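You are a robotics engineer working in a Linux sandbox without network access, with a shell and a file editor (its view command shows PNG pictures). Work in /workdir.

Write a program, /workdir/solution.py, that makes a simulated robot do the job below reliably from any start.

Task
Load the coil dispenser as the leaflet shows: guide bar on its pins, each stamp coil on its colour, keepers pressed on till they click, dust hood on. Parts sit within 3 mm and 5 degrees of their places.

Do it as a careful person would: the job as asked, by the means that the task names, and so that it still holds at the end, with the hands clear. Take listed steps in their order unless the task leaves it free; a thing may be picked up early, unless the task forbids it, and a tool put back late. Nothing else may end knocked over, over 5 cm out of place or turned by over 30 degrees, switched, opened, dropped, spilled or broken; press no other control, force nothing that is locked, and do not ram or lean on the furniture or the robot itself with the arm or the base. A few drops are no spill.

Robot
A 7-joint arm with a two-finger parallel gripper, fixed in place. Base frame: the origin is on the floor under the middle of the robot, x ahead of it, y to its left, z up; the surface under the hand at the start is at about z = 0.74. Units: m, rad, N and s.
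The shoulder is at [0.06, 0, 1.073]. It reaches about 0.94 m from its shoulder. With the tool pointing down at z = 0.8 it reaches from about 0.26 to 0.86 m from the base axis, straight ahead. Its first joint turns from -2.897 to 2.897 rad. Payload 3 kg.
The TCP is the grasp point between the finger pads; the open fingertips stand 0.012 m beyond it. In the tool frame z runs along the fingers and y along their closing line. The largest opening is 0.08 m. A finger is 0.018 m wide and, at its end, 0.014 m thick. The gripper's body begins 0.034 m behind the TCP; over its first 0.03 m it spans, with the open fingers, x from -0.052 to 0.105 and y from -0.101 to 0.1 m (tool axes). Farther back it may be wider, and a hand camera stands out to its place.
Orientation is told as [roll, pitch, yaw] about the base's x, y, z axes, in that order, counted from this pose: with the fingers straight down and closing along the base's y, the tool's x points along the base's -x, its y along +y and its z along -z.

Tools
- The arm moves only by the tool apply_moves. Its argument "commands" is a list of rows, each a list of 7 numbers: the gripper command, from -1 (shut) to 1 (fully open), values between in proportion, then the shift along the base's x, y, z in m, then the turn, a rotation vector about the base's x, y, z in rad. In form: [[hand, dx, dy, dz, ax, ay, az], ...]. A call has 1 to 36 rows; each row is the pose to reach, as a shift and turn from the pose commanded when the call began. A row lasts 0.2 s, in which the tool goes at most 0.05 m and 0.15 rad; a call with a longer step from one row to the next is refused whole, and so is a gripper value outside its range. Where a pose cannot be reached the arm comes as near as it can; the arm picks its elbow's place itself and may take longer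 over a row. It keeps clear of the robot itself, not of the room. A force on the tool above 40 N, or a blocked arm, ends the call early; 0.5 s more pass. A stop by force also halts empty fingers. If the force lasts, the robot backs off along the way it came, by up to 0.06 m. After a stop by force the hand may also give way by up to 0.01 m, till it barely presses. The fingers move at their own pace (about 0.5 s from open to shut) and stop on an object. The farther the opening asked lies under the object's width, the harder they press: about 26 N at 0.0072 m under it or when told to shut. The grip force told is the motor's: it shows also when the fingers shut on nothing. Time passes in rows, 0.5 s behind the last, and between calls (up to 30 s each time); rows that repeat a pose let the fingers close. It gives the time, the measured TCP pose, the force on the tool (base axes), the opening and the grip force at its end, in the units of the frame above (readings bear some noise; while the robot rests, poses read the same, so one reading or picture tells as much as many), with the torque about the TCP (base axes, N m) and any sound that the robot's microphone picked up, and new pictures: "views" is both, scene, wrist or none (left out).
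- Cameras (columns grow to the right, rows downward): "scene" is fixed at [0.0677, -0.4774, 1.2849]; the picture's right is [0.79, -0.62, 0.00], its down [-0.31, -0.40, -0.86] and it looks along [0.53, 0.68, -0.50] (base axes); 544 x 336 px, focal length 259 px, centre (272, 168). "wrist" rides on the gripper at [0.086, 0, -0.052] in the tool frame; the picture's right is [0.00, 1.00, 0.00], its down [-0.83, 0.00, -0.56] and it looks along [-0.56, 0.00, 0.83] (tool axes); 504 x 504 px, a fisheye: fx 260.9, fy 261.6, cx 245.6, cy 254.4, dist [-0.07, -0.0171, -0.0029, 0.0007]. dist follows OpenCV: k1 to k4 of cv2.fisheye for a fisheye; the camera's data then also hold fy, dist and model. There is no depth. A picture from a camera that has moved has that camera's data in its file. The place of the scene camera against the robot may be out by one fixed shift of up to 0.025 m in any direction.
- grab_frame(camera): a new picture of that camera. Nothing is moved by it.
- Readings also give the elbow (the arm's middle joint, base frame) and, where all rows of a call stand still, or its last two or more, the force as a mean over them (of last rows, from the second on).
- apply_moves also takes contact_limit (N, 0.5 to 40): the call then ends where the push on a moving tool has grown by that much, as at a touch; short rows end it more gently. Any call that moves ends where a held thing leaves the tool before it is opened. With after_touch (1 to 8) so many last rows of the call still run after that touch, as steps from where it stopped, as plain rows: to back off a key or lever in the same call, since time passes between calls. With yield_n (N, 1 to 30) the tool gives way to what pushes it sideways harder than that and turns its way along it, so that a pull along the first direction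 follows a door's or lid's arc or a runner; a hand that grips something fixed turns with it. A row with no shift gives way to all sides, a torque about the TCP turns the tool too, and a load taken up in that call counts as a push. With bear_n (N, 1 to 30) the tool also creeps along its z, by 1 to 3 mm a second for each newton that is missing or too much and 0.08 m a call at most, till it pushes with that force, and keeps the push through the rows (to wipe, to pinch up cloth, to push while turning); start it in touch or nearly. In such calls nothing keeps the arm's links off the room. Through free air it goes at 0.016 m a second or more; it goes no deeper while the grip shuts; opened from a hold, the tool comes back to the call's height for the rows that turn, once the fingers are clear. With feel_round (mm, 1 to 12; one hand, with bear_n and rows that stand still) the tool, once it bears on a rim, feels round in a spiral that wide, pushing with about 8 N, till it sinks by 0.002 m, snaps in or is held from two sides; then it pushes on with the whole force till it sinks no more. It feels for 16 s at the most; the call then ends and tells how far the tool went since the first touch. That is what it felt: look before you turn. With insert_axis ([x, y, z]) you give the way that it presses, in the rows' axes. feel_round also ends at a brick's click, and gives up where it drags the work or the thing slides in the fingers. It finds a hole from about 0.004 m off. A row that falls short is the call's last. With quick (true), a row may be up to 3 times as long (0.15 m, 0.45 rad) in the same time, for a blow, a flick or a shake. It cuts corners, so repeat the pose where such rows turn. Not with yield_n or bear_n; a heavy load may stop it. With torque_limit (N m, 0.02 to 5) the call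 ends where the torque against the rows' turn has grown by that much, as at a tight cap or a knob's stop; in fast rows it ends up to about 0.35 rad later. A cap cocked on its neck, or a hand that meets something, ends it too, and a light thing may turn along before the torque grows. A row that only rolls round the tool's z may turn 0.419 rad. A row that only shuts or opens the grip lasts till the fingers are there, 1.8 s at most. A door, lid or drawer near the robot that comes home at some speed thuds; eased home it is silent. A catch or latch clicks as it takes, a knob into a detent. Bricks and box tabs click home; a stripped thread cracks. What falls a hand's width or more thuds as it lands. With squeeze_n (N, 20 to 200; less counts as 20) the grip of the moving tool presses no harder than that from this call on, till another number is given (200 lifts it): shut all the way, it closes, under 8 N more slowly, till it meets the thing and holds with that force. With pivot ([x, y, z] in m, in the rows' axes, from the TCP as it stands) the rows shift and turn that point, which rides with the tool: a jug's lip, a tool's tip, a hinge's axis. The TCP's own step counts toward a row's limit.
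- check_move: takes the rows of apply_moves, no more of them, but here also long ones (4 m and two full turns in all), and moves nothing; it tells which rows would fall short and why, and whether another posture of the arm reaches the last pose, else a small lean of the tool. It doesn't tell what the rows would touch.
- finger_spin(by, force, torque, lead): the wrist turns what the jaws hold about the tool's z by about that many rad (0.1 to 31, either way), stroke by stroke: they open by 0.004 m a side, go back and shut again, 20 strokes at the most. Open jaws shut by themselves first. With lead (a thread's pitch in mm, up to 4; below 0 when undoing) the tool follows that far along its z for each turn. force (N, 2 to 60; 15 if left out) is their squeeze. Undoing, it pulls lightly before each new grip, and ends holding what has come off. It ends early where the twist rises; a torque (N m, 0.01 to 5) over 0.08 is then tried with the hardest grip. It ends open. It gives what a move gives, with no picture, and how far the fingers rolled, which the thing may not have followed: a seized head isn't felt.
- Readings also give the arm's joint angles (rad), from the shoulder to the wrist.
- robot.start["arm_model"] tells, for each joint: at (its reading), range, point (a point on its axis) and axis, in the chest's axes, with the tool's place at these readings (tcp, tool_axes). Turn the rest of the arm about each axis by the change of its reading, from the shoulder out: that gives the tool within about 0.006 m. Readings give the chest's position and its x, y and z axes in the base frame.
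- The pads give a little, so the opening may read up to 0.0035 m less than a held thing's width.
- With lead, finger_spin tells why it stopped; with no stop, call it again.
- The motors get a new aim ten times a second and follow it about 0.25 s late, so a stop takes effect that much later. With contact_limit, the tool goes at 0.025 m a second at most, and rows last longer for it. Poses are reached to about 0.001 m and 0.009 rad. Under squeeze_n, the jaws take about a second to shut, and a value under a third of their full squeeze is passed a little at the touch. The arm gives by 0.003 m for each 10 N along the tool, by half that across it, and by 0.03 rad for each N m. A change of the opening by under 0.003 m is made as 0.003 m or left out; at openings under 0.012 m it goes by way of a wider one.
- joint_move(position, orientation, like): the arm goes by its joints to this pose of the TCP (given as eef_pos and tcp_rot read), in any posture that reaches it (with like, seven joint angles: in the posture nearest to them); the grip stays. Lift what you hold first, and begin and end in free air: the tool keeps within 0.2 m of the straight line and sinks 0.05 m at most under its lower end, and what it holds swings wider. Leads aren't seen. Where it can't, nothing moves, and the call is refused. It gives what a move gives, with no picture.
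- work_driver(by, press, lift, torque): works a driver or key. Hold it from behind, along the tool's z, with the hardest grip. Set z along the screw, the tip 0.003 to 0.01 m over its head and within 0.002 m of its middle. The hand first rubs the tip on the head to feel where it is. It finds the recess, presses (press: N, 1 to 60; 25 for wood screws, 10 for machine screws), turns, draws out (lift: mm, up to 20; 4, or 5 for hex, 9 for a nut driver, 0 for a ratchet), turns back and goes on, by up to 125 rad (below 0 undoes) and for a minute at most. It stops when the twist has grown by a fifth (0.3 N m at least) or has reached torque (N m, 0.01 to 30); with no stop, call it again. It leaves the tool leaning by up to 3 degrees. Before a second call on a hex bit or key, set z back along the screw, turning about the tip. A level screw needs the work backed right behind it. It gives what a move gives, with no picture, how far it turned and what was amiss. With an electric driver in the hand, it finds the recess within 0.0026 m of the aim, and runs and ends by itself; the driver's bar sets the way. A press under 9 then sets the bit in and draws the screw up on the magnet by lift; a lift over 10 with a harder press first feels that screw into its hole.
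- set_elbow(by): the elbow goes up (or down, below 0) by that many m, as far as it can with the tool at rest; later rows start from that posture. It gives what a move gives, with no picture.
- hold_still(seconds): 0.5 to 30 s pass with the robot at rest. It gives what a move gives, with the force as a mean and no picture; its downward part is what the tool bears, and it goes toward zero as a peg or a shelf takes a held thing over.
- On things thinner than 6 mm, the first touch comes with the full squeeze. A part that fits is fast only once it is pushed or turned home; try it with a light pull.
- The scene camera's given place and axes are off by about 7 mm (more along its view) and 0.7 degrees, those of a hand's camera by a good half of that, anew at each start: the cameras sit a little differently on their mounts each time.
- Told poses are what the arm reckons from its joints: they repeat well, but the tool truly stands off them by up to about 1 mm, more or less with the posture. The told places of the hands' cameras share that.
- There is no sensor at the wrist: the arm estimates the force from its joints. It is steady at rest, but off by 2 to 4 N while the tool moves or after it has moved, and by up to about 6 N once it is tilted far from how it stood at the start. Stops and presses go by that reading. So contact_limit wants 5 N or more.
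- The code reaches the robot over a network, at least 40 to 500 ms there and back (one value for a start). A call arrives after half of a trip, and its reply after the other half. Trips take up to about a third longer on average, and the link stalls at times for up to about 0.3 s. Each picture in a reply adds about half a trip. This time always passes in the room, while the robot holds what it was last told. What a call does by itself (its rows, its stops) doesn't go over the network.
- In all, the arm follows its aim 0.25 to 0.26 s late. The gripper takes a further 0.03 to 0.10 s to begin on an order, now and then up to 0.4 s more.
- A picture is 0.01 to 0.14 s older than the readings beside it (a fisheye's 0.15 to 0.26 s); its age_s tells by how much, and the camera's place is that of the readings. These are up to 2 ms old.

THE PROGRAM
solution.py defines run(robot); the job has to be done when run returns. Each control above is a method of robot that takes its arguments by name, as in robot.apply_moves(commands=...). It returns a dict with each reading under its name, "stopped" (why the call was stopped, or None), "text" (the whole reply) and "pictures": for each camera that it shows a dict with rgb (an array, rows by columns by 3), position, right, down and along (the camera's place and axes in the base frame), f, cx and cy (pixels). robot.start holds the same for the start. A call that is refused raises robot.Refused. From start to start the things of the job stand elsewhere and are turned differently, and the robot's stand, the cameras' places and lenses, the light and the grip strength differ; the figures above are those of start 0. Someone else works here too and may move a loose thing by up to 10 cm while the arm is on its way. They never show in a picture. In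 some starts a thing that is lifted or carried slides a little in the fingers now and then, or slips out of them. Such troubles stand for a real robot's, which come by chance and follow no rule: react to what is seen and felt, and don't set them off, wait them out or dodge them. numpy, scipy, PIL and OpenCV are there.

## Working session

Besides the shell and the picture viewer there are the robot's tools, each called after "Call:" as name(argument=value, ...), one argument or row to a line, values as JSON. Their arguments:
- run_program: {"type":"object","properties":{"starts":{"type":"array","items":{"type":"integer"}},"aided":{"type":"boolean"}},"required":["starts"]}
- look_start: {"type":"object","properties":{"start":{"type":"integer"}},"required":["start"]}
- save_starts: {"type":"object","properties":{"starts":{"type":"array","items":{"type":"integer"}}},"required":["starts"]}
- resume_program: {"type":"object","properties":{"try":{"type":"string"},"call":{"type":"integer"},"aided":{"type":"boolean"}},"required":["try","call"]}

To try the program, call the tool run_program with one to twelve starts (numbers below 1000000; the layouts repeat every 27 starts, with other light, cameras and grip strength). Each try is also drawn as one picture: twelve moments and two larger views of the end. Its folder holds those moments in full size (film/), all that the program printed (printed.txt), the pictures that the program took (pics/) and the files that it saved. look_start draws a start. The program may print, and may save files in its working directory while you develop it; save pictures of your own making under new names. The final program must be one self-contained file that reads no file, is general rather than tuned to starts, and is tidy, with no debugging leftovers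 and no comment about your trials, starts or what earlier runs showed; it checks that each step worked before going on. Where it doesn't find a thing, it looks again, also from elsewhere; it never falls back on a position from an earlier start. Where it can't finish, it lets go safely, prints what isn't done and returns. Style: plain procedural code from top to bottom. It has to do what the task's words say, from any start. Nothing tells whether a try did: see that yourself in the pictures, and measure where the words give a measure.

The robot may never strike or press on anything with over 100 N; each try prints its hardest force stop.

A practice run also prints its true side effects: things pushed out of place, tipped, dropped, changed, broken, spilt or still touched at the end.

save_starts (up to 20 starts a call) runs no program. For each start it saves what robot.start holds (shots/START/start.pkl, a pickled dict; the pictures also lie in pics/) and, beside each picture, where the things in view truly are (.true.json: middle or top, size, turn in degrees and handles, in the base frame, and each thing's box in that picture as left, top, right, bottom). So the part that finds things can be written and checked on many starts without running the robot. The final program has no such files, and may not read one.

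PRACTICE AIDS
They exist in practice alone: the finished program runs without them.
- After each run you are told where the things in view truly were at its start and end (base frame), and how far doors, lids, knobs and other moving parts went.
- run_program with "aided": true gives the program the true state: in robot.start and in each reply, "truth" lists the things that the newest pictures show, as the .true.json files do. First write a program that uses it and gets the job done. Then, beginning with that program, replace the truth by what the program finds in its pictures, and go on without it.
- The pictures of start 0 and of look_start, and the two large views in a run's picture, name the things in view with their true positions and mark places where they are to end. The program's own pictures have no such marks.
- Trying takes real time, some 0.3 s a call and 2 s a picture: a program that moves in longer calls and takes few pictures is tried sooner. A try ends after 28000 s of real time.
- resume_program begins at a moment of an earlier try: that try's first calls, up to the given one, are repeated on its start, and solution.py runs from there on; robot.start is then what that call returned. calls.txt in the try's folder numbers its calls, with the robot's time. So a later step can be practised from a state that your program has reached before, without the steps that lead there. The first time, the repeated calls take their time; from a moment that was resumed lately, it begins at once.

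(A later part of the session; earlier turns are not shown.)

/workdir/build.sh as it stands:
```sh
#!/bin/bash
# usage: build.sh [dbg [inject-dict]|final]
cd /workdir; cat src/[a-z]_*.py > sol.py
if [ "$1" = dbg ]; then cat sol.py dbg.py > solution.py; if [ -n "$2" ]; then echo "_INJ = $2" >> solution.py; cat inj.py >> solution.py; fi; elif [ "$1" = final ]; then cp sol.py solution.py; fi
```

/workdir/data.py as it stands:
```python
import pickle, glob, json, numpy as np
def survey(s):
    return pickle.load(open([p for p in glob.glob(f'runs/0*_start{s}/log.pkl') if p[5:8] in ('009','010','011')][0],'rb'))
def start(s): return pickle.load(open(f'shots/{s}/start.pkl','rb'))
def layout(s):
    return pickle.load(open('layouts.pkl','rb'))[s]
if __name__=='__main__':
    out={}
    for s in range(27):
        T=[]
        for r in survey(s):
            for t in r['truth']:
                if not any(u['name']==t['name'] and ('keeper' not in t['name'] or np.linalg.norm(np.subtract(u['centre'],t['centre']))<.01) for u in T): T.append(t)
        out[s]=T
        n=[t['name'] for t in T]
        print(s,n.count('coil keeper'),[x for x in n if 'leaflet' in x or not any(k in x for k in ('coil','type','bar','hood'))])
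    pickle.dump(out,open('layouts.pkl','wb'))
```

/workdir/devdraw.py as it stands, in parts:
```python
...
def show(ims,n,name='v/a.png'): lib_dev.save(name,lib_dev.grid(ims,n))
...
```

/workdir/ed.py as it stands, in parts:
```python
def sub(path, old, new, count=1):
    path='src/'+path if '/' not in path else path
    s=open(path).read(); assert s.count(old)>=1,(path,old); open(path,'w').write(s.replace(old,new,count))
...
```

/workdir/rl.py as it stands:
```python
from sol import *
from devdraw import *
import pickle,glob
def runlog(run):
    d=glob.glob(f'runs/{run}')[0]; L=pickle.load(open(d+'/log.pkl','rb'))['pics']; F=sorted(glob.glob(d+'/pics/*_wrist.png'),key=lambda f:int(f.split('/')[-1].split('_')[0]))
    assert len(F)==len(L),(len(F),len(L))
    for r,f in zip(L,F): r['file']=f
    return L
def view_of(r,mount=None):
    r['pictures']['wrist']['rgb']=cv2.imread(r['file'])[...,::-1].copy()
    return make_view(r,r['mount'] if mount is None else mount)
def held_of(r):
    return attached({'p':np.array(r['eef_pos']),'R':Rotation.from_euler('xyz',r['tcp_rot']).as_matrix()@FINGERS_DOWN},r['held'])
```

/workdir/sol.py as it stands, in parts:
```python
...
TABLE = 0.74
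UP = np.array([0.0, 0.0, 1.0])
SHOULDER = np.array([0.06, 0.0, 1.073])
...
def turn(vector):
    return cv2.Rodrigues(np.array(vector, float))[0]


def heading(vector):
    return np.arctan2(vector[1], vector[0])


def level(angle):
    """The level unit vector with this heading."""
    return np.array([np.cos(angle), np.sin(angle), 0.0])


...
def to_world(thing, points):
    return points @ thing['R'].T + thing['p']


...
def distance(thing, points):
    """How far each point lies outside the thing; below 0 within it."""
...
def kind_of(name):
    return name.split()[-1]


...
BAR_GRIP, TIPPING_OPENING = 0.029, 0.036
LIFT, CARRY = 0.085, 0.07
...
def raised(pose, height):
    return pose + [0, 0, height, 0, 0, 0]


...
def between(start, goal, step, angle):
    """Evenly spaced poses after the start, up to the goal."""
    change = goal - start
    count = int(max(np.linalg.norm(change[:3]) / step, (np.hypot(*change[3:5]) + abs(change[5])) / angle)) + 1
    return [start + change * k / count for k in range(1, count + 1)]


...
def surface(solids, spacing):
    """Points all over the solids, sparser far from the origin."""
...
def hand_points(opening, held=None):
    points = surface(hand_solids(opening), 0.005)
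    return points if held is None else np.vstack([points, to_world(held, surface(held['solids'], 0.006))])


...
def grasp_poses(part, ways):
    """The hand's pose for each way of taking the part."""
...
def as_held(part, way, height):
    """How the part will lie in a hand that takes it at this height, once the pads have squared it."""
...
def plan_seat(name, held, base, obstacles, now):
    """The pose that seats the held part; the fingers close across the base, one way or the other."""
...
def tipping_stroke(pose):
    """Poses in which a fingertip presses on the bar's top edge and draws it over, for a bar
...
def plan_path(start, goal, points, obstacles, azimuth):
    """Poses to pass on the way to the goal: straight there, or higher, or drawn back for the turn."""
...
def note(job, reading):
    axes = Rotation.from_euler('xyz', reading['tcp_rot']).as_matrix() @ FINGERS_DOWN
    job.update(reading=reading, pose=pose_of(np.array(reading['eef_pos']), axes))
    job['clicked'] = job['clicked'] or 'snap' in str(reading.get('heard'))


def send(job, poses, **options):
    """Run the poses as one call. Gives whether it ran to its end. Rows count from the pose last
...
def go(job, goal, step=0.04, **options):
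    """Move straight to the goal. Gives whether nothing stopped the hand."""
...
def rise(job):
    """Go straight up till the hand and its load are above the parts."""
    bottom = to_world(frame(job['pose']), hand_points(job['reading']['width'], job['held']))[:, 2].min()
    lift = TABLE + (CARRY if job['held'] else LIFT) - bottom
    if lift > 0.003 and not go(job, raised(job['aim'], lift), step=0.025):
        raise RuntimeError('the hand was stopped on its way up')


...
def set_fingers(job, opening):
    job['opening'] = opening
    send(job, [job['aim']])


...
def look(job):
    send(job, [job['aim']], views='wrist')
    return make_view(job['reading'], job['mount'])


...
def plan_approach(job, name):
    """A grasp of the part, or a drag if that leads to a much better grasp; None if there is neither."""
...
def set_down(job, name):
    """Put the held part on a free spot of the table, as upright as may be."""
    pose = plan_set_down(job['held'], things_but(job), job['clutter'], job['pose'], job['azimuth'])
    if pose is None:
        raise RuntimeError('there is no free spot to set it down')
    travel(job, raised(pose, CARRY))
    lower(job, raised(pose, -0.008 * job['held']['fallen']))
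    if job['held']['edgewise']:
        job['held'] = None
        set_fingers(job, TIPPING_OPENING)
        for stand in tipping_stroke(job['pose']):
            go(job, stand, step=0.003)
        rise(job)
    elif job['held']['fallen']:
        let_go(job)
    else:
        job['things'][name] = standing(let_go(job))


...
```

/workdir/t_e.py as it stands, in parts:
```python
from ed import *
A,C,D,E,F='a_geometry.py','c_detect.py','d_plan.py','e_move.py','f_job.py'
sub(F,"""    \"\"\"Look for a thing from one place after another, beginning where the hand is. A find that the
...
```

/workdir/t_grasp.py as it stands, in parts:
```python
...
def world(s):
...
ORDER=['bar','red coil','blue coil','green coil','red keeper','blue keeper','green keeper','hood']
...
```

```bash
cd /workdir && python - <<'EOF'
from ed import *
sub('f_job.py',"""        for stand in tipping_stroke(job['pose']):
            go(job, stand, step=0.003)
""","""        stroke = [job['aim'], *tipping_stroke(job['pose'])]
        send(job, [pose for a, b in zip(stroke, stroke[1:]) for pose in between(a, b, 0.003, 0.1)])
""")
EOF
./build.sh; cat sol.py > solution.py; cat >> solution.py <<'EOF'

def run(robot):
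    job = {'robot': robot, 'opening': 0.0, 'held': None, 'clicked': False, 'mount': np.zeros(6), 'things': {}, 'mounted': [], 'failed': []}
    note(job, robot.start); job['aim'] = job['pose']
    set_fingers(job, TIPPING_OPENING)
    stroke = [job['aim'], *tipping_stroke(job['pose'])]
    P = [pose for a, b in zip(stroke, stroke[1:]) for pose in between(a, b, 0.003, 0.1)]
    print(len(P), send(job, P), job['reading']['contact_force'], job['reading']['stopped'])
    rise(job); look(job)
EOF
```

```text
(no output)
```

Call:
resume_program(
  try="029_start138",
  call=69,
)

```text
start 138: the program ran to its end; ended at 216 s after 4 calls; force stops 0; side effects: none; picture: runs/030_start138/film.png
truly, at the start (base frame, m): coil dispenser base middle [0.69, -0.058, 0.766], turned -74.0 degrees; guide bar middle [0.792, -0.079, 0.745], turned 84.0 degrees; dust hood middle [0.713, -0.301, 0.774], turned -91.0 degrees; red stamp coil middle [0.578, -0.13, 0.752], turned -94.0 degrees; blue stamp coil middle [0.651, 0.256, 0.752], turned -11.0 degrees; green stamp coil middle [0.693, 0.18, 0.752], turned 102.0 degrees; coil keeper middle [0.591, -0.04, 0.746], turned 41.0 degrees; coil keeper middle [0.719, 0.262, 0.746], turned -46.0 degrees; coil keeper middle [0.826, 0.213, 0.746], turned -113.0 degrees
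truly, at the end (base frame, m): 
21 True [1.2, -0.3, -1.2] None
```

```bash
cd /workdir && ls runs/030_start138/pics | tail -3; cat > t_tmp.py <<'EOF'
from rl import *
f=sorted(glob.glob('runs/030_start138/pics/*_wrist.png'))[-1]
im=cv2.imread(f)[...,::-1]; show([cv2.resize(im[60:360,50:450],None,fx=1.5,fy=1.5)],1)
EOF
python t_tmp.py
```

```text
095_wrist.json
095_wrist.png
```

View /workdir/v/a.png

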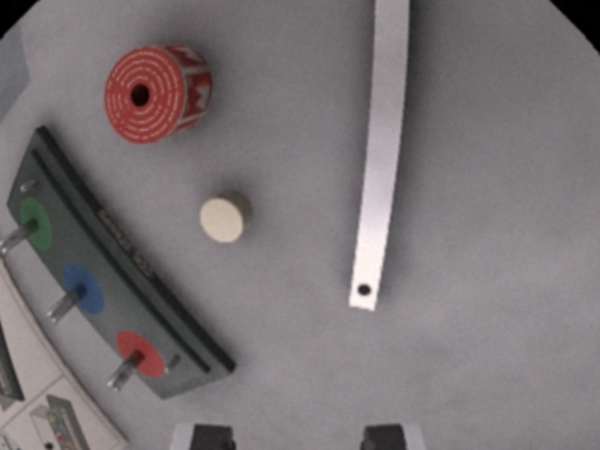

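```bash
cd /workdir && ./build.sh final && cmp sol.py solution.py && wc -l solution.py && grep -nE "open\(|pickle|truth|import " solution.py; grep -n "print(" solution.py; cp -r src src_v4
```

```text
1539 solution.py
6:from itertools import product
8:import cv2
9:import numpy as np
10:from scipy.spatial.transform import Rotation
1503:            print(f'{name}: {setback}')
1521:            print(f'On withdrawing: {trouble}')
1537:        print(f'Stopped: {trouble}.')
1538:    print('Not mounted: ' + ', '.join(undone) if undone else 'The dispenser is loaded.')
```

Call:
run_program(
  starts=[200,201,202,203,204,205,206,207,208,209,210,211],
)

```text
start 200: the program ran to its end; ended at 530 s after 204 calls; force stops 0; side effects: none; picture: runs/031_start200/film.png
truly, at the start (base frame, m): coil dispenser base middle [0.768, -0.023, 0.766], turned -87.0 degrees; guide bar middle [0.847, -0.046, 0.745], turned -90.0 degrees; dust hood middle [0.63, -0.264, 0.774], turned 92.0 degrees; red stamp coil middle [0.835, -0.21, 0.752], turned 124.0 degrees; blue stamp coil middle [0.744, 0.181, 0.752], turned -47.0 degrees; green stamp coil middle [0.599, 0.042, 0.752], turned -54.0 degrees; coil keeper middle [0.638, -0.036, 0.746], turned 39.0 degrees; coil keeper middle [0.712, 0.282, 0.746], turned -174.0 degrees
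truly, at the end (base frame, m): coil dispenser base middle [0.768, -0.023, 0.766], turned -87.0 degrees; guide bar middle [0.744, -0.024, 0.763], turned -87.0 degrees; dust hood middle [0.768, -0.022, 0.786], turned 93.0 degrees; red stamp coil middle [0.773, 0.035, 0.771], turned 127.0 degrees; blue stamp coil middle [0.776, -0.022, 0.771], turned -44.0 degrees; green stamp coil middle [0.779, -0.08, 0.771], turned -51.0 degrees; coil keeper middle [0.773, 0.036, 0.789], turned -93.0 degrees; coil keeper middle [0.779, -0.08, 0.789], turned 42.0 degrees; coil keeper middle [0.776, -0.022, 0.789], turned 103.0 degrees
bar: it slipped out of the fingers
The dispenser is loaded.

start 201: the program ran to its end; ended at 346 s after 161 calls; force stops 0; side effects: none; picture: runs/031_start201/film.png
truly, at the start (base frame, m): coil dispenser base middle [0.55, 0.041, 0.766], turned -90.0 degrees; guide bar middle [0.58, -0.168, 0.745], turned 179.0 degrees; dust hood middle [0.657, -0.32, 0.774], turned -18.0 degrees; red stamp coil middle [0.746, 0.095, 0.752], turned -50.0 degrees; blue stamp coil middle [0.722, 0.165, 0.752], turned 179.0 degrees; green stamp coil middle [0.739, -0.134, 0.752], turned 48.0 degrees; coil keeper middle [0.801, 0.166, 0.746], turned -45.0 degrees; coil keeper middle [0.613, 0.239, 0.746], turned 27.0 degrees; coil keeper middle [0.675, -0.018, 0.746], turned -21.0 degrees
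truly, at the end (base frame, m): coil dispenser base middle [0.549, 0.041, 0.766], turned -90.0 degrees; guide bar middle [0.526, 0.041, 0.763], turned 90.0 degrees; dust hood middle [0.55, 0.041, 0.786], turned -90.0 degrees; red stamp coil middle [0.558, 0.099, 0.771], turned -117.0 degrees; blue stamp coil middle [0.558, 0.041, 0.771], turned -99.0 degrees; green stamp coil middle [0.558, -0.017, 0.771], turned 3.0 degrees; coil keeper middle [0.557, 0.041, 0.789], turned -52.0 degrees; coil keeper middle [0.557, 0.099, 0.789], turned 95.0 degrees; coil keeper middle [0.558, -0.017, 0.789], turned -51.0 degrees
The dispenser is loaded.

start 202: the program ran to its end; ended at 338 s after 156 calls; force stops 0; side effects: none; picture: runs/031_start202/film.png
truly, at the start (base frame, m): coil dispenser base middle [0.483, 0.446, 0.766], turned -174.0 degrees; guide bar middle [0.657, 0.535, 0.745], turned -38.0 degrees; dust hood middle [0.628, 0.31, 0.774], turned -142.0 degrees; red stamp coil middle [0.357, 0.521, 0.752], turned 142.0 degrees; blue stamp coil middle [0.406, 0.675, 0.752], turned 0.0 degrees; green stamp coil middle [0.257, 0.484, 0.752], turned 135.0 degrees; coil keeper middle [0.471, 0.627, 0.746], turned 102.0 degrees; coil keeper middle [0.407, 0.571, 0.746], turned 63.0 degrees; coil keeper middle [0.499, 0.673, 0.746], turned 13.0 degrees; star type middle [0.732, 0.194, 0.752], turned -41.0 degrees
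truly, at the end (base frame, m): coil dispenser base middle [0.483, 0.446, 0.766], turned -174.0 degrees; guide bar middle [0.48, 0.47, 0.763], turned 6.0 degrees; dust hood middle [0.484, 0.446, 0.786], turned -174.0 degrees; red stamp coil middle [0.542, 0.445, 0.771], turned 155.0 degrees; blue stamp coil middle [0.484, 0.438, 0.771], turned -1.0 degrees; green stamp coil middle [0.427, 0.432, 0.771], turned 134.0 degrees; coil keeper middle [0.484, 0.438, 0.789], turned 101.0 degrees; coil keeper middle [0.427, 0.431, 0.789], turned 61.0 degrees; coil keeper middle [0.542, 0.444, 0.789], turned -25.0 degrees
The dispenser is loaded.

start 203: the program ran to its end; ended at 399 s after 186 calls; force stops 0; side effects: none; picture: runs/031_start203/film.png
truly, at the start (base frame, m): coil dispenser base middle [0.56, 0.482, 0.766], turned 134.0 degrees; guide bar middle [0.625, 0.529, 0.745], turned -46.0 degrees; dust hood middle [0.662, 0.33, 0.774], turned 50.0 degrees; red stamp coil middle [0.252, 0.502, 0.752], turned -22.0 degrees; blue stamp coil middle [0.417, 0.612, 0.752], turned 15.0 degrees; green stamp coil middle [0.417, 0.402, 0.752], turned 103.0 degrees; coil keeper middle [0.535, 0.316, 0.746], turned 160.0 degrees; coil keeper middle [0.5, 0.665, 0.746], turned -159.0 degrees; coil keeper middle [0.359, 0.712, 0.746], turned 164.0 degrees
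truly, at the end (base frame, m): coil dispenser base middle [0.56, 0.482, 0.766], turned 134.0 degrees; guide bar middle [0.577, 0.499, 0.763], turned -46.0 degrees; dust hood middle [0.56, 0.483, 0.786], turned 134.0 degrees; red stamp coil middle [0.595, 0.436, 0.771], turned -30.0 degrees; blue stamp coil middle [0.555, 0.477, 0.771], turned -14.0 degrees; green stamp coil middle [0.515, 0.518, 0.771], turned 102.0 degrees; coil keeper middle [0.514, 0.519, 0.789], turned 121.0 degrees; coil keeper middle [0.595, 0.435, 0.789], turned -99.0 degrees; coil keeper middle [0.554, 0.477, 0.789], turned 161.0 degrees
blue coil: it slipped out of the fingers
The dispenser is loaded.

start 204: the program ran to its end; ended at 295 s after 159 calls; force stops 0; side effects: none; picture: runs/031_start204/film.png
truly, at the start (base frame, m): coil dispenser base middle [0.451, 0.488, 0.766], turned -4.0 degrees; guide bar middle [0.575, 0.559, 0.745], turned -52.0 degrees; dust hood middle [0.569, 0.332, 0.774], turned 43.0 degrees; red stamp coil middle [0.483, 0.7, 0.752], turned -135.0 degrees; blue stamp coil middle [0.346, 0.61, 0.752], turned -77.0 degrees; green stamp coil middle [0.275, 0.564, 0.752], turned 76.0 degrees; coil keeper middle [0.403, 0.677, 0.746], turned 136.0 degrees; coil keeper middle [0.313, 0.815, 0.746], turned 123.0 degrees; coil keeper middle [0.209, 0.653, 0.746], turned -106.0 degrees
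truly, at the end (base frame, m): coil dispenser base middle [0.451, 0.486, 0.766], turned -3.0 degrees; guide bar middle [0.449, 0.462, 0.763], turned -3.0 degrees; dust hood middle [0.451, 0.487, 0.786], turned -3.0 degrees; red stamp coil middle [0.393, 0.497, 0.771], turned 177.0 degrees; blue stamp coil middle [0.451, 0.494, 0.771], turned -72.0 degrees; green stamp coil middle [0.508, 0.492, 0.771], turned 81.0 degrees; coil keeper middle [0.393, 0.497, 0.789], turned 141.0 degrees; coil keeper middle [0.451, 0.494, 0.789], turned 45.0 degrees; coil keeper middle [0.509, 0.491, 0.789], turned -108.0 degrees
The dispenser is loaded.

start 205: the program ran to its end; ended at 359 s after 179 calls; force stops 0; side effects: none; picture: runs/031_start205/film.png
truly, at the start (base frame, m): coil dispenser base middle [0.54, 0.481, 0.766], turned -48.0 degrees; guide bar middle [0.587, 0.556, 0.745], turned 133.0 degrees; dust hood middle [0.579, 0.258, 0.774], turned -129.0 degrees; red stamp coil middle [0.443, 0.388, 0.752], turned -121.0 degrees; blue stamp coil middle [0.309, 0.671, 0.752], turned 108.0 degrees; green stamp coil middle [0.289, 0.452, 0.752], turned -108.0 degrees; coil keeper middle [0.461, 0.665, 0.746], turned -4.0 degrees; coil keeper middle [0.488, 0.77, 0.746], turned -156.0 degrees; coil keeper middle [0.41, 0.457, 0.746], turned -66.0 degrees
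truly, at the end (base frame, m): coil dispenser base middle [0.537, 0.478, 0.766], turned -47.0 degrees; guide bar middle [0.52, 0.461, 0.763], turned 133.0 degrees; dust hood middle [0.538, 0.477, 0.786], turned -47.0 degrees; red stamp coil middle [0.504, 0.525, 0.771], turned -123.0 degrees; blue stamp coil middle [0.543, 0.483, 0.771], turned 106.0 degrees; green stamp coil middle [0.583, 0.441, 0.771], turned -110.0 degrees; coil keeper middle [0.583, 0.441, 0.789], turned -6.0 degrees; coil keeper middle [0.543, 0.483, 0.789], turned 104.0 degrees; coil keeper middle [0.503, 0.525, 0.789], turned -90.0 degrees
The dispenser is loaded.

start 206: the program ran to its end; ended at 295 s after 151 calls; force stops 0; side effects: none; picture: runs/031_start206/film.png
truly, at the start (base frame, m): coil dispenser base middle [0.536, 0.127, 0.766], turned -94.0 degrees; guide bar middle [0.644, 0.164, 0.745], turned -93.0 degrees; dust hood middle [0.6, -0.15, 0.774], turned 66.0 degrees; red stamp coil middle [0.724, 0.182, 0.752], turned -154.0 degrees; blue stamp coil middle [0.712, 0.405, 0.752], turned -143.0 degrees; green stamp coil middle [0.735, 0.295, 0.752], turned 116.0 degrees; coil keeper middle [0.626, 0.335, 0.746], turned 70.0 degrees; coil keeper middle [0.7, 0.017, 0.746], turned -29.0 degrees; coil keeper middle [0.599, 0.269, 0.746], turned 41.0 degrees; star type middle [0.605, -0.28, 0.752], turned -86.0 degrees; letter l type middle [0.665, -0.28, 0.752], turned 88.0 degrees; letter r type middle [0.605, -0.345, 0.752], turned 88.0 degrees; figure nine type middle [0.725, -0.28, 0.752], turned -85.0 degrees; figure seven type middle [0.665, -0.345, 0.752], turned 90.0 degrees; letter t type middle [0.605, -0.41, 0.752], turned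 -87.0 degrees
truly, at the end (base frame, m): coil dispenser base middle [0.536, 0.127, 0.766], turned -94.0 degrees; guide bar middle [0.511, 0.128, 0.763], turned -94.0 degrees; dust hood middle [0.535, 0.127, 0.786], turned 86.0 degrees; red stamp coil middle [0.547, 0.184, 0.771], turned 22.0 degrees; blue stamp coil middle [0.543, 0.126, 0.771], turned -73.0 degrees; green stamp coil middle [0.539, 0.069, 0.771], turned 120.0 degrees; coil keeper middle [0.543, 0.126, 0.789], turned 73.0 degrees; coil keeper middle [0.548, 0.184, 0.789], turned -40.0 degrees; coil keeper middle [0.539, 0.069, 0.789], turned 37.0 degrees
The dispenser is loaded.

start 207: the program ran to its end; ended at 331 s after 155 calls; force stops 0; side effects: none; picture: runs/031_start207/film.png
truly, at the start (base frame, m): coil dispenser base middle [0.652, 0.01, 0.766], turned -90.0 degrees; guide bar middle [0.76, 0.047, 0.745], turned -112.0 degrees; dust hood middle [0.682, -0.201, 0.774], turned 146.0 degrees; red stamp coil middle [0.518, 0.0, 0.752], turned -71.0 degrees; blue stamp coil middle [0.607, 0.338, 0.752], turned -135.0 degrees; green stamp coil middle [0.687, 0.275, 0.752], turned -167.0 degrees; coil keeper middle [0.589, 0.19, 0.746], turned 108.0 degrees; coil keeper middle [0.686, 0.175, 0.746], turned -151.0 degrees; coil keeper middle [0.734, 0.201, 0.746], turned -96.0 degrees
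truly, at the end (base frame, m): coil dispenser base middle [0.652, 0.01, 0.766], turned -90.0 degrees; guide bar middle [0.629, 0.01, 0.763], turned -90.0 degrees; dust hood middle [0.653, 0.009, 0.786], turned 90.0 degrees; red stamp coil middle [0.661, 0.067, 0.771], turned -81.0 degrees; blue stamp coil middle [0.661, 0.009, 0.771], turned -83.0 degrees; green stamp coil middle [0.66, -0.049, 0.771], turned -165.0 degrees; coil keeper middle [0.66, -0.048, 0.789], turned 107.0 degrees; coil keeper middle [0.66, 0.01, 0.789], turned -168.0 degrees; coil keeper middle [0.661, 0.068, 0.789], turned -89.0 degrees; star type middle [0.605, -0.33, 0.752], turned -86.0 degrees
red coil: the fingers did not close on it properly
The dispenser is loaded.

start 208: the program ran to its end; ended at 400 s after 211 calls; force stops 1, the hardest at 40 N; side effects: none; picture: runs/031_start208/film.png
truly, at the start (base frame, m): coil dispenser base middle [0.433, 0.494, 0.766], turned 32.0 degrees; guide bar middle [0.594, 0.558, 0.745], turned 129.0 degrees; dust hood middle [0.664, 0.231, 0.774], turned -127.0 degrees; red stamp coil middle [0.552, 0.316, 0.752], turned 175.0 degrees; blue stamp coil middle [0.33, 0.602, 0.752], turned 134.0 degrees; green stamp coil middle [0.67, 0.431, 0.752], turned 174.0 degrees; coil keeper middle [0.416, 0.765, 0.746], turned -86.0 degrees; coil keeper middle [0.464, 0.678, 0.746], turned -17.0 degrees; coil keeper middle [0.304, 0.747, 0.746], turned -8.0 degrees
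truly, at the end (base frame, m): coil dispenser base middle [0.433, 0.494, 0.766], turned 32.0 degrees; guide bar middle [0.446, 0.474, 0.763], turned -149.0 degrees; dust hood middle [0.433, 0.495, 0.786], turned -148.0 degrees; red stamp coil middle [0.38, 0.471, 0.771], turned -168.0 degrees; blue stamp coil middle [0.429, 0.501, 0.771], turned 136.0 degrees; green stamp coil middle [0.478, 0.532, 0.771], turned 176.0 degrees; coil keeper middle [0.379, 0.471, 0.789], turned -102.0 degrees; coil keeper middle [0.429, 0.501, 0.789], turned -30.0 degrees; coil keeper middle [0.478, 0.532, 0.789], turned 45.0 degrees
hood: it slipped out of the fingers
The dispenser is loaded.

start 209: the program ran to its end; ended at 265 s after 152 calls; force stops 0; side effects: none; picture: runs/031_start209/film.png
truly, at the start (base frame, m): coil dispenser base middle [0.641, -0.034, 0.766], turned -9.0 degrees; guide bar middle [0.54, 0.069, 0.745], turned -172.0 degrees; dust hood middle [0.682, -0.171, 0.774], turned 173.0 degrees; red stamp coil middle [0.605, 0.141, 0.752], turned -95.0 degrees; blue stamp coil middle [0.667, 0.353, 0.752], turned -43.0 degrees; green stamp coil middle [0.72, 0.15, 0.752], turned 111.0 degrees; coil keeper middle [0.756, 0.246, 0.746], turned 73.0 degrees; coil keeper middle [0.772, 0.057, 0.746], turned 73.0 degrees; coil keeper middle [0.505, 0.117, 0.746], turned -80.0 degrees; star type middle [0.605, -0.38, 0.752], turned -86.0 degrees; letter r type middle [0.605, -0.445, 0.752], turned 88.0 degrees; letter l type middle [0.665, -0.38, 0.752], turned 88.0 degrees; letter t type middle [0.605, -0.51, 0.752], turned -87.0 degrees; figure seven type middle [0.665, -0.445, 0.752], turned 90.0 degrees; star type middle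 [0.665, -0.51, 0.752], turned -83.0 degrees; figure nine type middle [0.725, -0.38, 0.752], turned -85.0 degrees
truly, at the end (base frame, m): coil dispenser base middle [0.641, -0.034, 0.766], turned -9.0 degrees; guide bar middle [0.638, -0.058, 0.763], turned 172.0 degrees; dust hood middle [0.641, -0.035, 0.786], turned 171.0 degrees; red stamp coil middle [0.585, -0.018, 0.771], turned -96.0 degrees; blue stamp coil middle [0.642, -0.027, 0.771], turned 8.0 degrees; green stamp coil middle [0.699, -0.035, 0.771], turned 110.0 degrees; coil keeper middle [0.642, -0.026, 0.789], turned 72.0 degrees; coil keeper middle [0.585, -0.018, 0.789], turned 72.0 degrees; coil keeper middle [0.7, -0.035, 0.789], turned -81.0 degrees; star type middle [0.605, -0.38, 0.752], turned -86.0 degrees
The dispenser is loaded.

start 210: the program ran to its end; ended at 285 s after 145 calls; force stops 0; side effects: none; picture: runs/031_start210/film.png
truly, at the start (base frame, m): coil dispenser base middle [0.445, 0.43, 0.766], turned -79.0 degrees; guide bar middle [0.562, 0.567, 0.745], turned 4.0 degrees; dust hood middle [0.673, 0.311, 0.774], turned 108.0 degrees; red stamp coil middle [0.431, 0.671, 0.752], turned 50.0 degrees; blue stamp coil middle [0.234, 0.577, 0.752], turned 78.0 degrees; green stamp coil middle [0.335, 0.747, 0.752], turned 178.0 degrees; coil keeper middle [0.663, 0.498, 0.746], turned -7.0 degrees; coil keeper middle [0.344, 0.528, 0.746], turned 77.0 degrees; coil keeper middle [0.379, 0.58, 0.746], turned 144.0 degrees
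truly, at the end (base frame, m): coil dispenser base middle [0.445, 0.429, 0.766], turned -79.0 degrees; guide bar middle [0.422, 0.424, 0.763], turned 101.0 degrees; dust hood middle [0.446, 0.43, 0.786], turned 101.0 degrees; red stamp coil middle [0.442, 0.488, 0.771], turned 54.0 degrees; blue stamp coil middle [0.453, 0.431, 0.771], turned 74.0 degrees; green stamp coil middle [0.464, 0.375, 0.771], turned 175.0 degrees; coil keeper middle [0.464, 0.374, 0.789], turned 49.0 degrees; coil keeper middle [0.441, 0.488, 0.789], turned 58.0 degrees; coil keeper middle [0.453, 0.431, 0.789], turned 148.0 degrees
The dispenser is loaded.

start 211: the program ran to its end; ended at 286 s after 153 calls; force stops 0; side effects: none; picture: runs/031_start211/film.png
truly, at the start (base frame, m): coil dispenser base middle [0.647, 0.088, 0.766], turned -92.0 degrees; guide bar middle [0.76, 0.009, 0.745], turned -63.0 degrees; dust hood middle [0.698, -0.171, 0.774], turned -150.0 degrees; red stamp coil middle [0.712, 0.379, 0.752], turned 5.0 degrees; blue stamp coil middle [0.756, 0.305, 0.752], turned -179.0 degrees; green stamp coil middle [0.743, 0.177, 0.752], turned 166.0 degrees; coil keeper middle [0.71, 0.241, 0.746], turned -79.0 degrees; coil keeper middle [0.546, 0.081, 0.746], turned -135.0 degrees; coil keeper middle [0.553, 0.205, 0.746], turned 136.0 degrees
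truly, at the end (base frame, m): coil dispenser base middle [0.648, 0.088, 0.766], turned -92.0 degrees; guide bar middle [0.624, 0.089, 0.763], turned -92.0 degrees; dust hood middle [0.648, 0.087, 0.786], turned -92.0 degrees; red stamp coil middle [0.658, 0.145, 0.771], turned 2.0 degrees; blue stamp coil middle [0.655, 0.087, 0.771], turned 178.0 degrees; green stamp coil middle [0.653, 0.03, 0.771], turned -136.0 degrees; coil keeper middle [0.658, 0.146, 0.789], turned -80.0 degrees; coil keeper middle [0.653, 0.03, 0.789], turned -85.0 degrees; coil keeper middle [0.656, 0.088, 0.789], turned 134.0 degrees; star type middle [0.605, -0.28, 0.752], turned -86.0 degrees
The dispenser is loaded.
```

```bash
cd /workdir; ls runs/031_start208 runs/031_start208/film; grep -n -i -B4 -A3 "stop\|force" runs/031_start208/calls.txt | grep -i -n "40 N" | cut -c1-200; head -3 runs/031_start208/calls.txt; tail -50 runs/031_start208/calls.txt | awk '{printf "%s:%s ",$1,$2}'; ls runs/031_start208/pics | grep wrist.png | tail -18 | tr '\n' ' '
```

```text
runs/031_start208:
calls.txt
film
film.png
pics
printed.txt
solution.py

runs/031_start208/film:
00_0s.png
01_17s.png
02_41s.png
03_87s.png
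04_107s.png
05_127s.png
06_163s.png
07_193s.png
08_230s.png
09_276s.png
10_348s.png
11_400s.png
1 4.7 s apply_moves
2 6.9 s apply_moves
3 8.2 s apply_moves
162:319.0 163:319.8 164:321.2 165:322.9 166:323.6 167:324.6 168:328.8 169:329.7 170:331.1 171:332.8 172:333.7 173:334.7 174:335.4 175:336.5 176:338.6 177:340.7 178:341.5 179:342.2 180:343.4 181:344.4 182:347.5 183:349.0 184:349.9 185:354.1 186:355.1 187:356.2 188:358.0 189:361.5 190:362.3 191:364.7 192:365.4 193:367.8 194:368.6 195:371.0 196:371.8 197:376.4 198:377.1 199:378.1 200:382.3 201:383.2 202:384.4 203:386.0 204:386.7 205:387.8 206:391.2 207:392.2 208:392.9 209:393.7 210:398.4 211:399.8 131_wrist.png 137_wrist.png 149_wrist.png 156_wrist.png 169_wrist.png 176_wrist.png 185_wrist.png 197_wrist.png 204_wrist.png 206_wrist.png 216_wrist.png 223_wrist.png 225_wrist.png 228_wrist.png 230_wrist.png 232_wrist.png 238_wrist.png 244_wrist.png 
```

View /workdir/runs/031_start208/film.png

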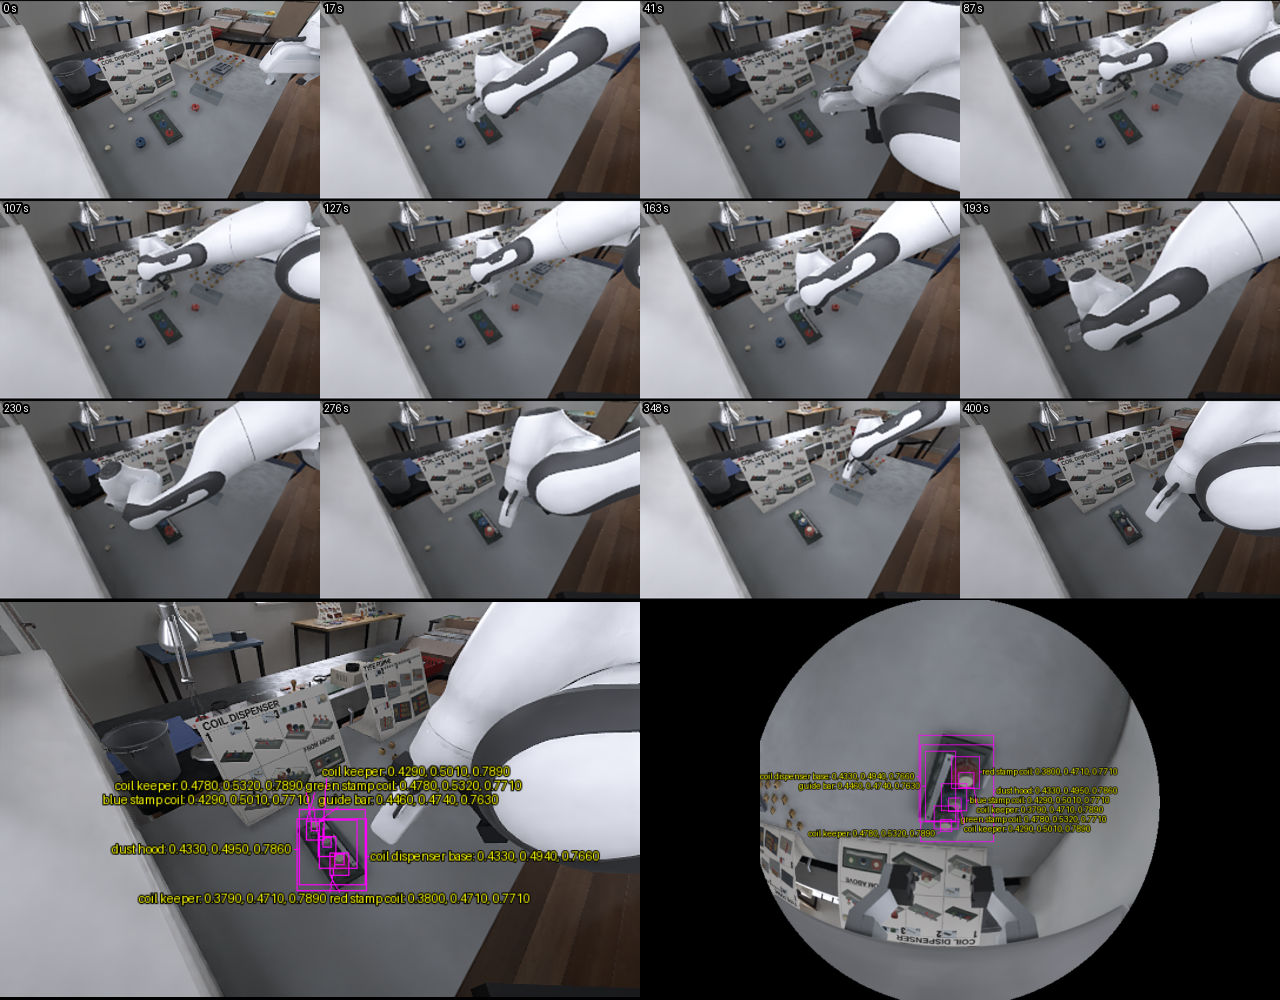

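```bash
cd /workdir && ./build.sh dbg
```

```text
(no output)
```

Call:
run_program(
  starts=[208,235],
)

```text
start 208: the program ran to its end; ended at 1168 s after 426 calls; force stops 0; side effects: tf nine tipped; tf nine was pushed out of place; picture: runs/032_start208/film.png
truly, at the start (base frame, m): coil dispenser base middle [0.433, 0.494, 0.766], turned 32.0 degrees; guide bar middle [0.594, 0.558, 0.745], turned 129.0 degrees; dust hood middle [0.664, 0.231, 0.774], turned -127.0 degrees; red stamp coil middle [0.552, 0.316, 0.752], turned 175.0 degrees; blue stamp coil middle [0.33, 0.602, 0.752], turned 134.0 degrees; green stamp coil middle [0.67, 0.431, 0.752], turned 174.0 degrees; coil keeper middle [0.416, 0.765, 0.746], turned -86.0 degrees; coil keeper middle [0.464, 0.678, 0.746], turned -17.0 degrees; coil keeper middle [0.304, 0.747, 0.746], turned -8.0 degrees
truly, at the end (base frame, m): coil dispenser base middle [0.433, 0.491, 0.766], turned 32.0 degrees; guide bar middle [0.446, 0.472, 0.763], turned -148.0 degrees; dust hood middle [0.664, 0.231, 0.774], turned -127.0 degrees; red stamp coil middle [0.38, 0.468, 0.771], turned -165.0 degrees; blue stamp coil middle [0.428, 0.498, 0.771], turned 136.0 degrees; green stamp coil middle [0.477, 0.529, 0.771], turned 175.0 degrees; coil keeper middle [0.452, 0.826, 0.746], turned -89.0 degrees; coil keeper middle [0.464, 0.678, 0.746], turned -17.0 degrees; coil keeper middle [0.304, 0.747, 0.746], turned -8.0 degrees; figure nine type middle [0.451, 0.314, 0.747], turned 17.0 degrees
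bar: it slipped out of the fingers
red keeper: the fingers did not close on it properly
red keeper: the hand has no room to take it
red keeper: the hand has no room to take it
red keeper: the fingers did not close on it properly
Stopped: the red keeper could not be mounted.
Not mounted: red keeper, blue keeper, green keeper, hood
calls 413 pics 119 real 854s cpu 372s

start 235: the program ran to its end; ended at 339 s after 184 calls; force stops 0; side effects: none; picture: runs/032_start235/film.png
truly, at the start (base frame, m): coil dispenser base middle [0.433, 0.494, 0.766], turned 32.0 degrees; guide bar middle [0.594, 0.558, 0.745], turned 129.0 degrees; dust hood middle [0.664, 0.231, 0.774], turned -127.0 degrees; red stamp coil middle [0.552, 0.316, 0.752], turned 175.0 degrees; blue stamp coil middle [0.33, 0.602, 0.752], turned 134.0 degrees; green stamp coil middle [0.67, 0.431, 0.752], turned 174.0 degrees; coil keeper middle [0.416, 0.765, 0.746], turned -86.0 degrees; coil keeper middle [0.464, 0.678, 0.746], turned -17.0 degrees; coil keeper middle [0.304, 0.747, 0.746], turned -8.0 degrees
truly, at the end (base frame, m): coil dispenser base middle [0.433, 0.494, 0.766], turned 31.0 degrees; guide bar middle [0.446, 0.474, 0.763], turned -149.0 degrees; dust hood middle [0.433, 0.494, 0.786], turned -149.0 degrees; red stamp coil middle [0.38, 0.471, 0.771], turned -168.0 degrees; blue stamp coil middle [0.429, 0.502, 0.771], turned 136.0 degrees; green stamp coil middle [0.479, 0.532, 0.771], turned 175.0 degrees; coil keeper middle [0.379, 0.471, 0.789], turned -101.0 degrees; coil keeper middle [0.429, 0.501, 0.789], turned -40.0 degrees; coil keeper middle [0.478, 0.531, 0.789], turned 45.0 degrees
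The dispenser is loaded.
calls 181 pics 37 real 237s cpu 42s
```

```bash
cd /workdir; n=$(grep -n "^load red keeper" runs/032_start208/log.txt | cut -d: -f1); sed -n "$n,\$p" runs/032_start208/log.txt | grep -vE "^ *#|fit base|untwist|pick_up|track_held" | sed 's/  */ /g' | cut -c1-130 | uniq -c | grep -v "None (" | head -50; sed -n "$n,\$p" runs/032_start208/log.txt | grep plan_drag | head -3; grep -E "find_wall|find_leaflet" runs/032_start208/log.txt
```

```text
      1 load red keeper
      1  plan_grasp : [414.0 761.6 757.3 | 0.0 28.0 225.0] w31 final False gap 26.0 (0.3s)
      1  fit keeper (417.6 764.2 740.0) yaw 0.0 m0.87 n47 s0.34 d[1.2 0.2 0. ] r[-0. 0. 0.] 
      1  fit keeper (465.2 677.5 740.0) yaw 0.0 m0.86 n48 s0.34 d[ 1.7 -0. 0. ] r[-0. -0. 0.] 
      1  plan_grasp : [415.2 761.9 757.3 | 0.0 28.0 225.0] w31 final False gap 26.0 (0.1s)
      1  !! RuntimeError('the fingers did not close on it properly')
      1  plan_grasp : [415.9 761.4 757.3 | 0.0 28.0 240.0] w31 final False gap 26.2 (0.3s)
      1  fit keeper (410.8 761.4 740.0) yaw 0.0 m0.20 n47 s0.34 d[-6.8 -2.8 0. ] r[ 0. -0. 0.] 
      1  find red keeper: keeper (454.1 825.1 740.0) yaw 0.0 m0.88 n44 s0.29 (0.1s)
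      1  fit keeper (465.3 677.5 740.0) yaw 0.0 m0.84 n38 s0.34 d[ 0.1 -0. -0. ] r[-0. 0. 0.] 
      1  !! RuntimeError('the hand has no room to take it')
      1  locate red keeper
      1  find red keeper: keeper (452.9 825.0 739.8) yaw 0.0 m0.89 n132 s0.40 (0.6s)
      1  !! RuntimeError('the hand has no room to take it')
      1  locate red keeper
      1  find red keeper: keeper (452.9 825.1 739.8) yaw 0.0 m0.88 n129 s0.41 (0.8s)
      1  find_fallen red keeper: keeper (851.9 243.0 752.7) yaw 56.2 m0.63 n87 s0.00 axis [-82.8 56. -0.5] fallen True (15.0s)
      1  plan_grasp : [844.2 248.2 760.4 | 0.0 28.0 146.2] w31 final False gap 19.2 (0.1s)
      1  set_down red keeper
      1  plan_set_down : [585.8 401.2 758.2 | 0.0 -28.0 171.9] (1.7s)
      1  locate red keeper
      1  find_fallen red keeper: keeper (588.0 400.5 744.3) yaw -4.7 m0.52 n125 s0.00 axis [51. -2.7 86. ] fallen True (16.6s)
      1  plan_grasp : [591.8 400.3 757.7 | 0.0 0.0 175.3] w31 final False gap 44.7 (0.0s)
      1  set_down red keeper
      1  plan_set_down : [585.8 401.2 754.9 | 0.0 30.7 171.9] (0.4s)
      1  locate red keeper
      1  find_fallen red keeper: keeper (580.5 396.6 749.9) yaw 19.9 m0.61 n129 s0.00 axis [-40.5 84.5 34.9] fallen True (19.1s)
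      1  plan_grasp : [575.3 407.1 758.5 | 0.0 42.0 117.4] w31 final False gap 28.1 (0.0s)
      1  !! RuntimeError('the fingers did not close on it properly')
      1  locate red keeper
      1  find_fallen red keeper: keeper (582.4 352.1 745.5) yaw -13.1 m0.57 n128 s0.00 axis [51.8 12.9 84.5] fallen True (19.9s)
      1  plan_grasp : [586.3 353.1 758.9 | 0.0 0.0 189.4] w31 final False gap 14.8 (0.1s)
      1  set_down red keeper
      1  plan_set_down : [554.0 340.0 755.0 | 0.0 32.2 192.0] (0.4s)
      1  locate red keeper
      1  find_fallen red keeper: keeper (558.5 343.2 743.9) yaw -14.9 m0.56 n138 s0.00 axis [55.3 14.2 82.1] fallen True (18.1s)
      1  plan_grasp : [562.6 344.2 757.1 | 0.0 0.0 195.1] w31 final False gap 21.7 (0.0s)
      1  set_down red keeper
      1  plan_set_down : [554.0 340.0 755.0 | 0.0 34.8 192.0] (0.4s)
      1  locate red keeper
      1  find_fallen red keeper: keeper (555.8 341.8 747.1) yaw -5.4 m0.58 n136 s0.00 axis [54.8 12. 82.8] fallen True (17.3s)
      1  plan_grasp : [559.9 342.7 760.3 | 0.0 0.0 189.6] w31 final False gap 28.3 (0.1s)
      1  set_down red keeper
      1  plan_set_down : [554.0 340.0 755.0 | 0.0 34.1 192.0] (0.4s)
      1  locate red keeper
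      1  find_fallen red keeper: keeper (560.3 342.8 747.1) yaw -5.3 m0.56 n134 s0.00 axis [54.1 12. 83.2] fallen True (16.5s)
      1  plan_grasp : [564.3 343.7 760.3 | 0.0 0.0 189.7] w31 final False gap 25.5 (0.1s)
      1  set_down red keeper
      1  plan_set_down : [554.0 340.0 755.0 | 0.0 33.7 192.0] (0.3s)
      1  locate red keeper
    plan_drag : None (0.6s)
    plan_drag : None (0.4s)
  find_leaflet : leaflet (647.1 570.9 743.2) yaw 41.3 m0.97 n594 s0.00 (1.4s)
  find_wall : wall (151.0 703.7 740.0) yaw 46.3 m0.00 n0 s0.00 (0.6s)
```

```bash
cd /workdir && cat t_grasp.py; cat > t_tmp.py <<'EOF'
import re,glob,numpy as np
# mover events visible in logs: in hover/line_up a 'find' right after a poor fit
n=0
for f in sorted(glob.glob('runs/02[5-9]_start*/log.txt')+glob.glob('runs/032*/log.txt')):
    L=open(f).read().split('\n'); n+=1; seen=False
    for i,l in enumerate(L):
        seen|=l.startswith('load ')
        m=re.match(r'\s*find (.*): \w+ \((\S+) (\S+)',l); k=re.match(r'\s*fit (\w+) \((\S+) (\S+)',L[i-1])
        if seen and m and k and k.group(1) in m.group(1):
            a=np.array([float(k.group(2)),float(k.group(3))]); b=np.array([float(m.group(2)),float(m.group(3))])
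            if np.linalg.norm(a-b)>20: print(f[5:17],m.group(1),a.round(),b.round(),round(np.linalg.norm(a-b)),'r %.0f->%.0f'%(np.hypot(a[0]-60,a[1]),np.hypot(b[0]-60,b[1])))
print(n)
EOF
python t_tmp.py
```

```text
from sol import *
from data import *
import time,sys
W={**pickle.load(open('fixed0.pkl','rb')),**pickle.load(open('fixed1.pkl','rb'))}
def world(s):
    T={}; ks=['red keeper','blue keeper','green keeper']
    for t in layout(s):
        n={'coil dispenser base':'base','guide bar':'bar','dust hood':'hood','red stamp coil':'red coil','blue stamp coil':'blue coil','green stamp coil':'green coil'}.get(t['name'])
        if t['name']=='coil keeper' and ks: n=ks.pop(0)
        if n: T[n]=new_thing(kind_of(n),t['centre'],np.radians(t['yaw']))
    T={'base':T.pop('base'),**T}
    for w in W[s]: T[w['kind']]=dict(w,solids=SHAPES[w['kind']])
    return T
ORDER=['bar','red coil','blue coil','green coil','red keeper','blue keeper','green keeper','hood']
if __name__=='__main__':
  for s in map(int,sys.argv[1:]) if sys.argv[1:] else range(27):
    T=world(s); az=heading(T['base']['p']); now=np.array([*(.5*level(az))[:2],.9,0,0,az]); o='%2d'%s; t0=time.time()
    for n in ORDER:
        if n not in T: o+=' |%s ?'%n[-4:]; continue
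        part=T.pop(n); O=list(T.values()); g=plan_grasp(part,O,now); o+=' |'
        if g is None or g['gap']<FAIR_ROOM:
            d=plan_drag(part,O,np.zeros((0,3)),now,az)
            o+='(%s)DRAG'%(g and '%.0f'%(1000*g['gap']))+('%.0f r%.0f p%.0f w%.0f g%.0f '%(1000*np.linalg.norm(d['shift']),*np.degrees(d['pose'][3:5]),1000*d['opening'],1000*room(d['pose'],hand_points(d['opening']),O)) if d else '-none ')
            if d:
                if plan_path(now,raised(d['pose'],LIFT),hand_points(d['opening']),O,az) is None: o+=' NOPATH '
                part=d['left']; g=plan_grasp(part,O,now)
        if g is None: o+='NONE'; continue
        P=hand_points(g['opening'])
        o+='%.0f'%min(99,1000*room(g['pose'],P,O))
        if plan_path(now,raised(g['pose'],LIFT),P,O,az) is None: o+=' NOPATH'
        if not g['final']: o+=' r%.0f p%.0f'%tuple(np.degrees(g['pose'][3:5]))
        if n=='bar': o+=' w%.0f'%(1000*g['opening'])
        if n=='bar': o+=' s%.0f'%(1000*to_local(frame(g['pose']),part['p'])[0])
        if g['final']:
            p=plan_seat(n,g['held'],T['base'],[v for k,v in T.items() if k!='base'],g['pose'])
            if p is None: o+=' NOSEAT'
            else: now=raised(p,.06)
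    print(o,'%.1fs'%(time.time()-t0))
025_start113 base [622. -71.] [613. -52.] 21 r 567->556
026_start111 red coil [ 578. -130.] [ 502. -130.] 76 r 534->460
026_start113 blue keeper [750. 329.] [744. 403.] 74 r 764->794
027_start125 red coil [692. 173.] [774. 168.] 82 r 656->734
028_start129 red coil [435. 672.] [445. 612.] 61 r 769->724
028_start135 red keeper [839. 243.] [874. 327.] 91 r 816->877
028_start143 blue keeper [791. 283.] [732. 238.] 75 r 784->713
029_start138 green keeper [595. -38.] [578. -64.] 31 r 537->522
032_start208 red keeper [411. 761.] [454. 825.] 77 r 838->914
46
```

```bash
cd /workdir && cat > t_move.py <<'EOF'
from t_grasp import *
rng=np.random.default_rng(int(sys.argv[1])); N=int(sys.argv[2]); bad=[]; cnt={}
def attempt(T,n,az,now):
    job={'things':T,'pose':now,'failed':[],'clutter':np.zeros((0,3)),'azimuth':az}
    for _ in range(3):
        g=plan_approach(job,n)
        if g is None: return 'NONE'
        if plan_path(now,raised(g['pose'],LIFT),hand_points(g['opening']),list(T.values()),az) is None: return 'NOPATH'
        if 'shift' not in g: return 'tight' if g['gap']<0.004 else 'ok'
        T[n]=g['left']
    return 'LOOP'
for s in range(27):
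    T0=world(s); az=heading(T0['base']['p']); now=np.array([*(.5*level(az))[:2],.9,0,0,az])
    for k,n in enumerate(['base']+ORDER):
        if n not in T0: continue
        for _ in range(N*(3 if n=='base' else 1)):
            T={m:t for m,t in T0.items() if m not in ORDER[:max(k-1,0)]}
            for _ in range(50):
                t=dict(T[n],p=T[n]['p']+rng.uniform(.06,.1)*level(rng.uniform(0,6.28)),R=T[n]['R']@turn(rng.uniform(-.3,.3)*UP))
                sk=to_world(t,surface(t['solids'],.008))
                if min(distance(o,sk).min() for m,o in T.items() if m!=n)>0.01 and np.hypot(*t['p'][:2])<0.95: break
            else: continue
            T[n]=t
            if n=='base':
                res='ok'
                for m in ORDER:
                    if m not in T: continue
                    part=dict(T.pop(m),p=np.r_[0.55*level(az)[:2],TABLE]); way=(0.03,0,BAR_GRIP*(m=='bar'),heading(part['R'][:,0]),0,0,0)
                    held=as_held(part,way,grasp_poses(part,[way])[0][2])
                    if plan_seat(m,held,t,[v for q,v in T.items() if q!='base'],now) is None: res='NOSEAT '+kind_of(m); break
                if res=='ok':
                    T={**T0,'base':t}; res=attempt(T,'bar',az,now)
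            else: res=attempt(T,n,az,now)
            key=(kind_of(n),res); cnt[key]=cnt.get(key,0)+1
            if res not in('ok','tight'):
                bad.append((s,n,res,t)); print(s,n,res,'r %.0f'%(1000*np.hypot(*(t['p']-SHOULDER)[:2])),'leaf %.0f wall %.0f'%tuple(1000*distance(T0[q],sk).min() if q in T0 else 999 for q in ('leaflet','wall')),flush=True)
print(sorted(cnt.items())); pickle.dump(bad,open('bad%s.pkl'%sys.argv[1],'wb'))
EOF
(OMP_NUM_THREADS=1 timeout 560 python t_move.py 1 1 > o0.txt 2>&1 &) ; OMP_NUM_THREADS=1 timeout 560 python t_move.py 2 1 > o1.txt 2>&1; sleep 15; cat o0.txt o1.txt | cut -c1-400
```

```text
8 base NOSEAT coil r 516 leaf 176 wall 537
24 red keeper NONE r 880 leaf 13 wall 219
[(('bar', 'ok'), 27), (('base', 'NOSEAT coil'), 1), (('base', 'ok'), 79), (('coil', 'ok'), 81), (('hood', 'ok'), 27), (('keeper', 'NONE'), 1), (('keeper', 'ok'), 80)]
9 red keeper NONE r 898 leaf 224 wall 19
12 red keeper NONE r 846 leaf 27 wall 213
19 red keeper NONE r 894 leaf 24 wall 183
[(('bar', 'ok'), 27), (('base', 'ok'), 81), (('coil', 'ok'), 81), (('hood', 'ok'), 27), (('keeper', 'NONE'), 3), (('keeper', 'ok'), 78)]
```

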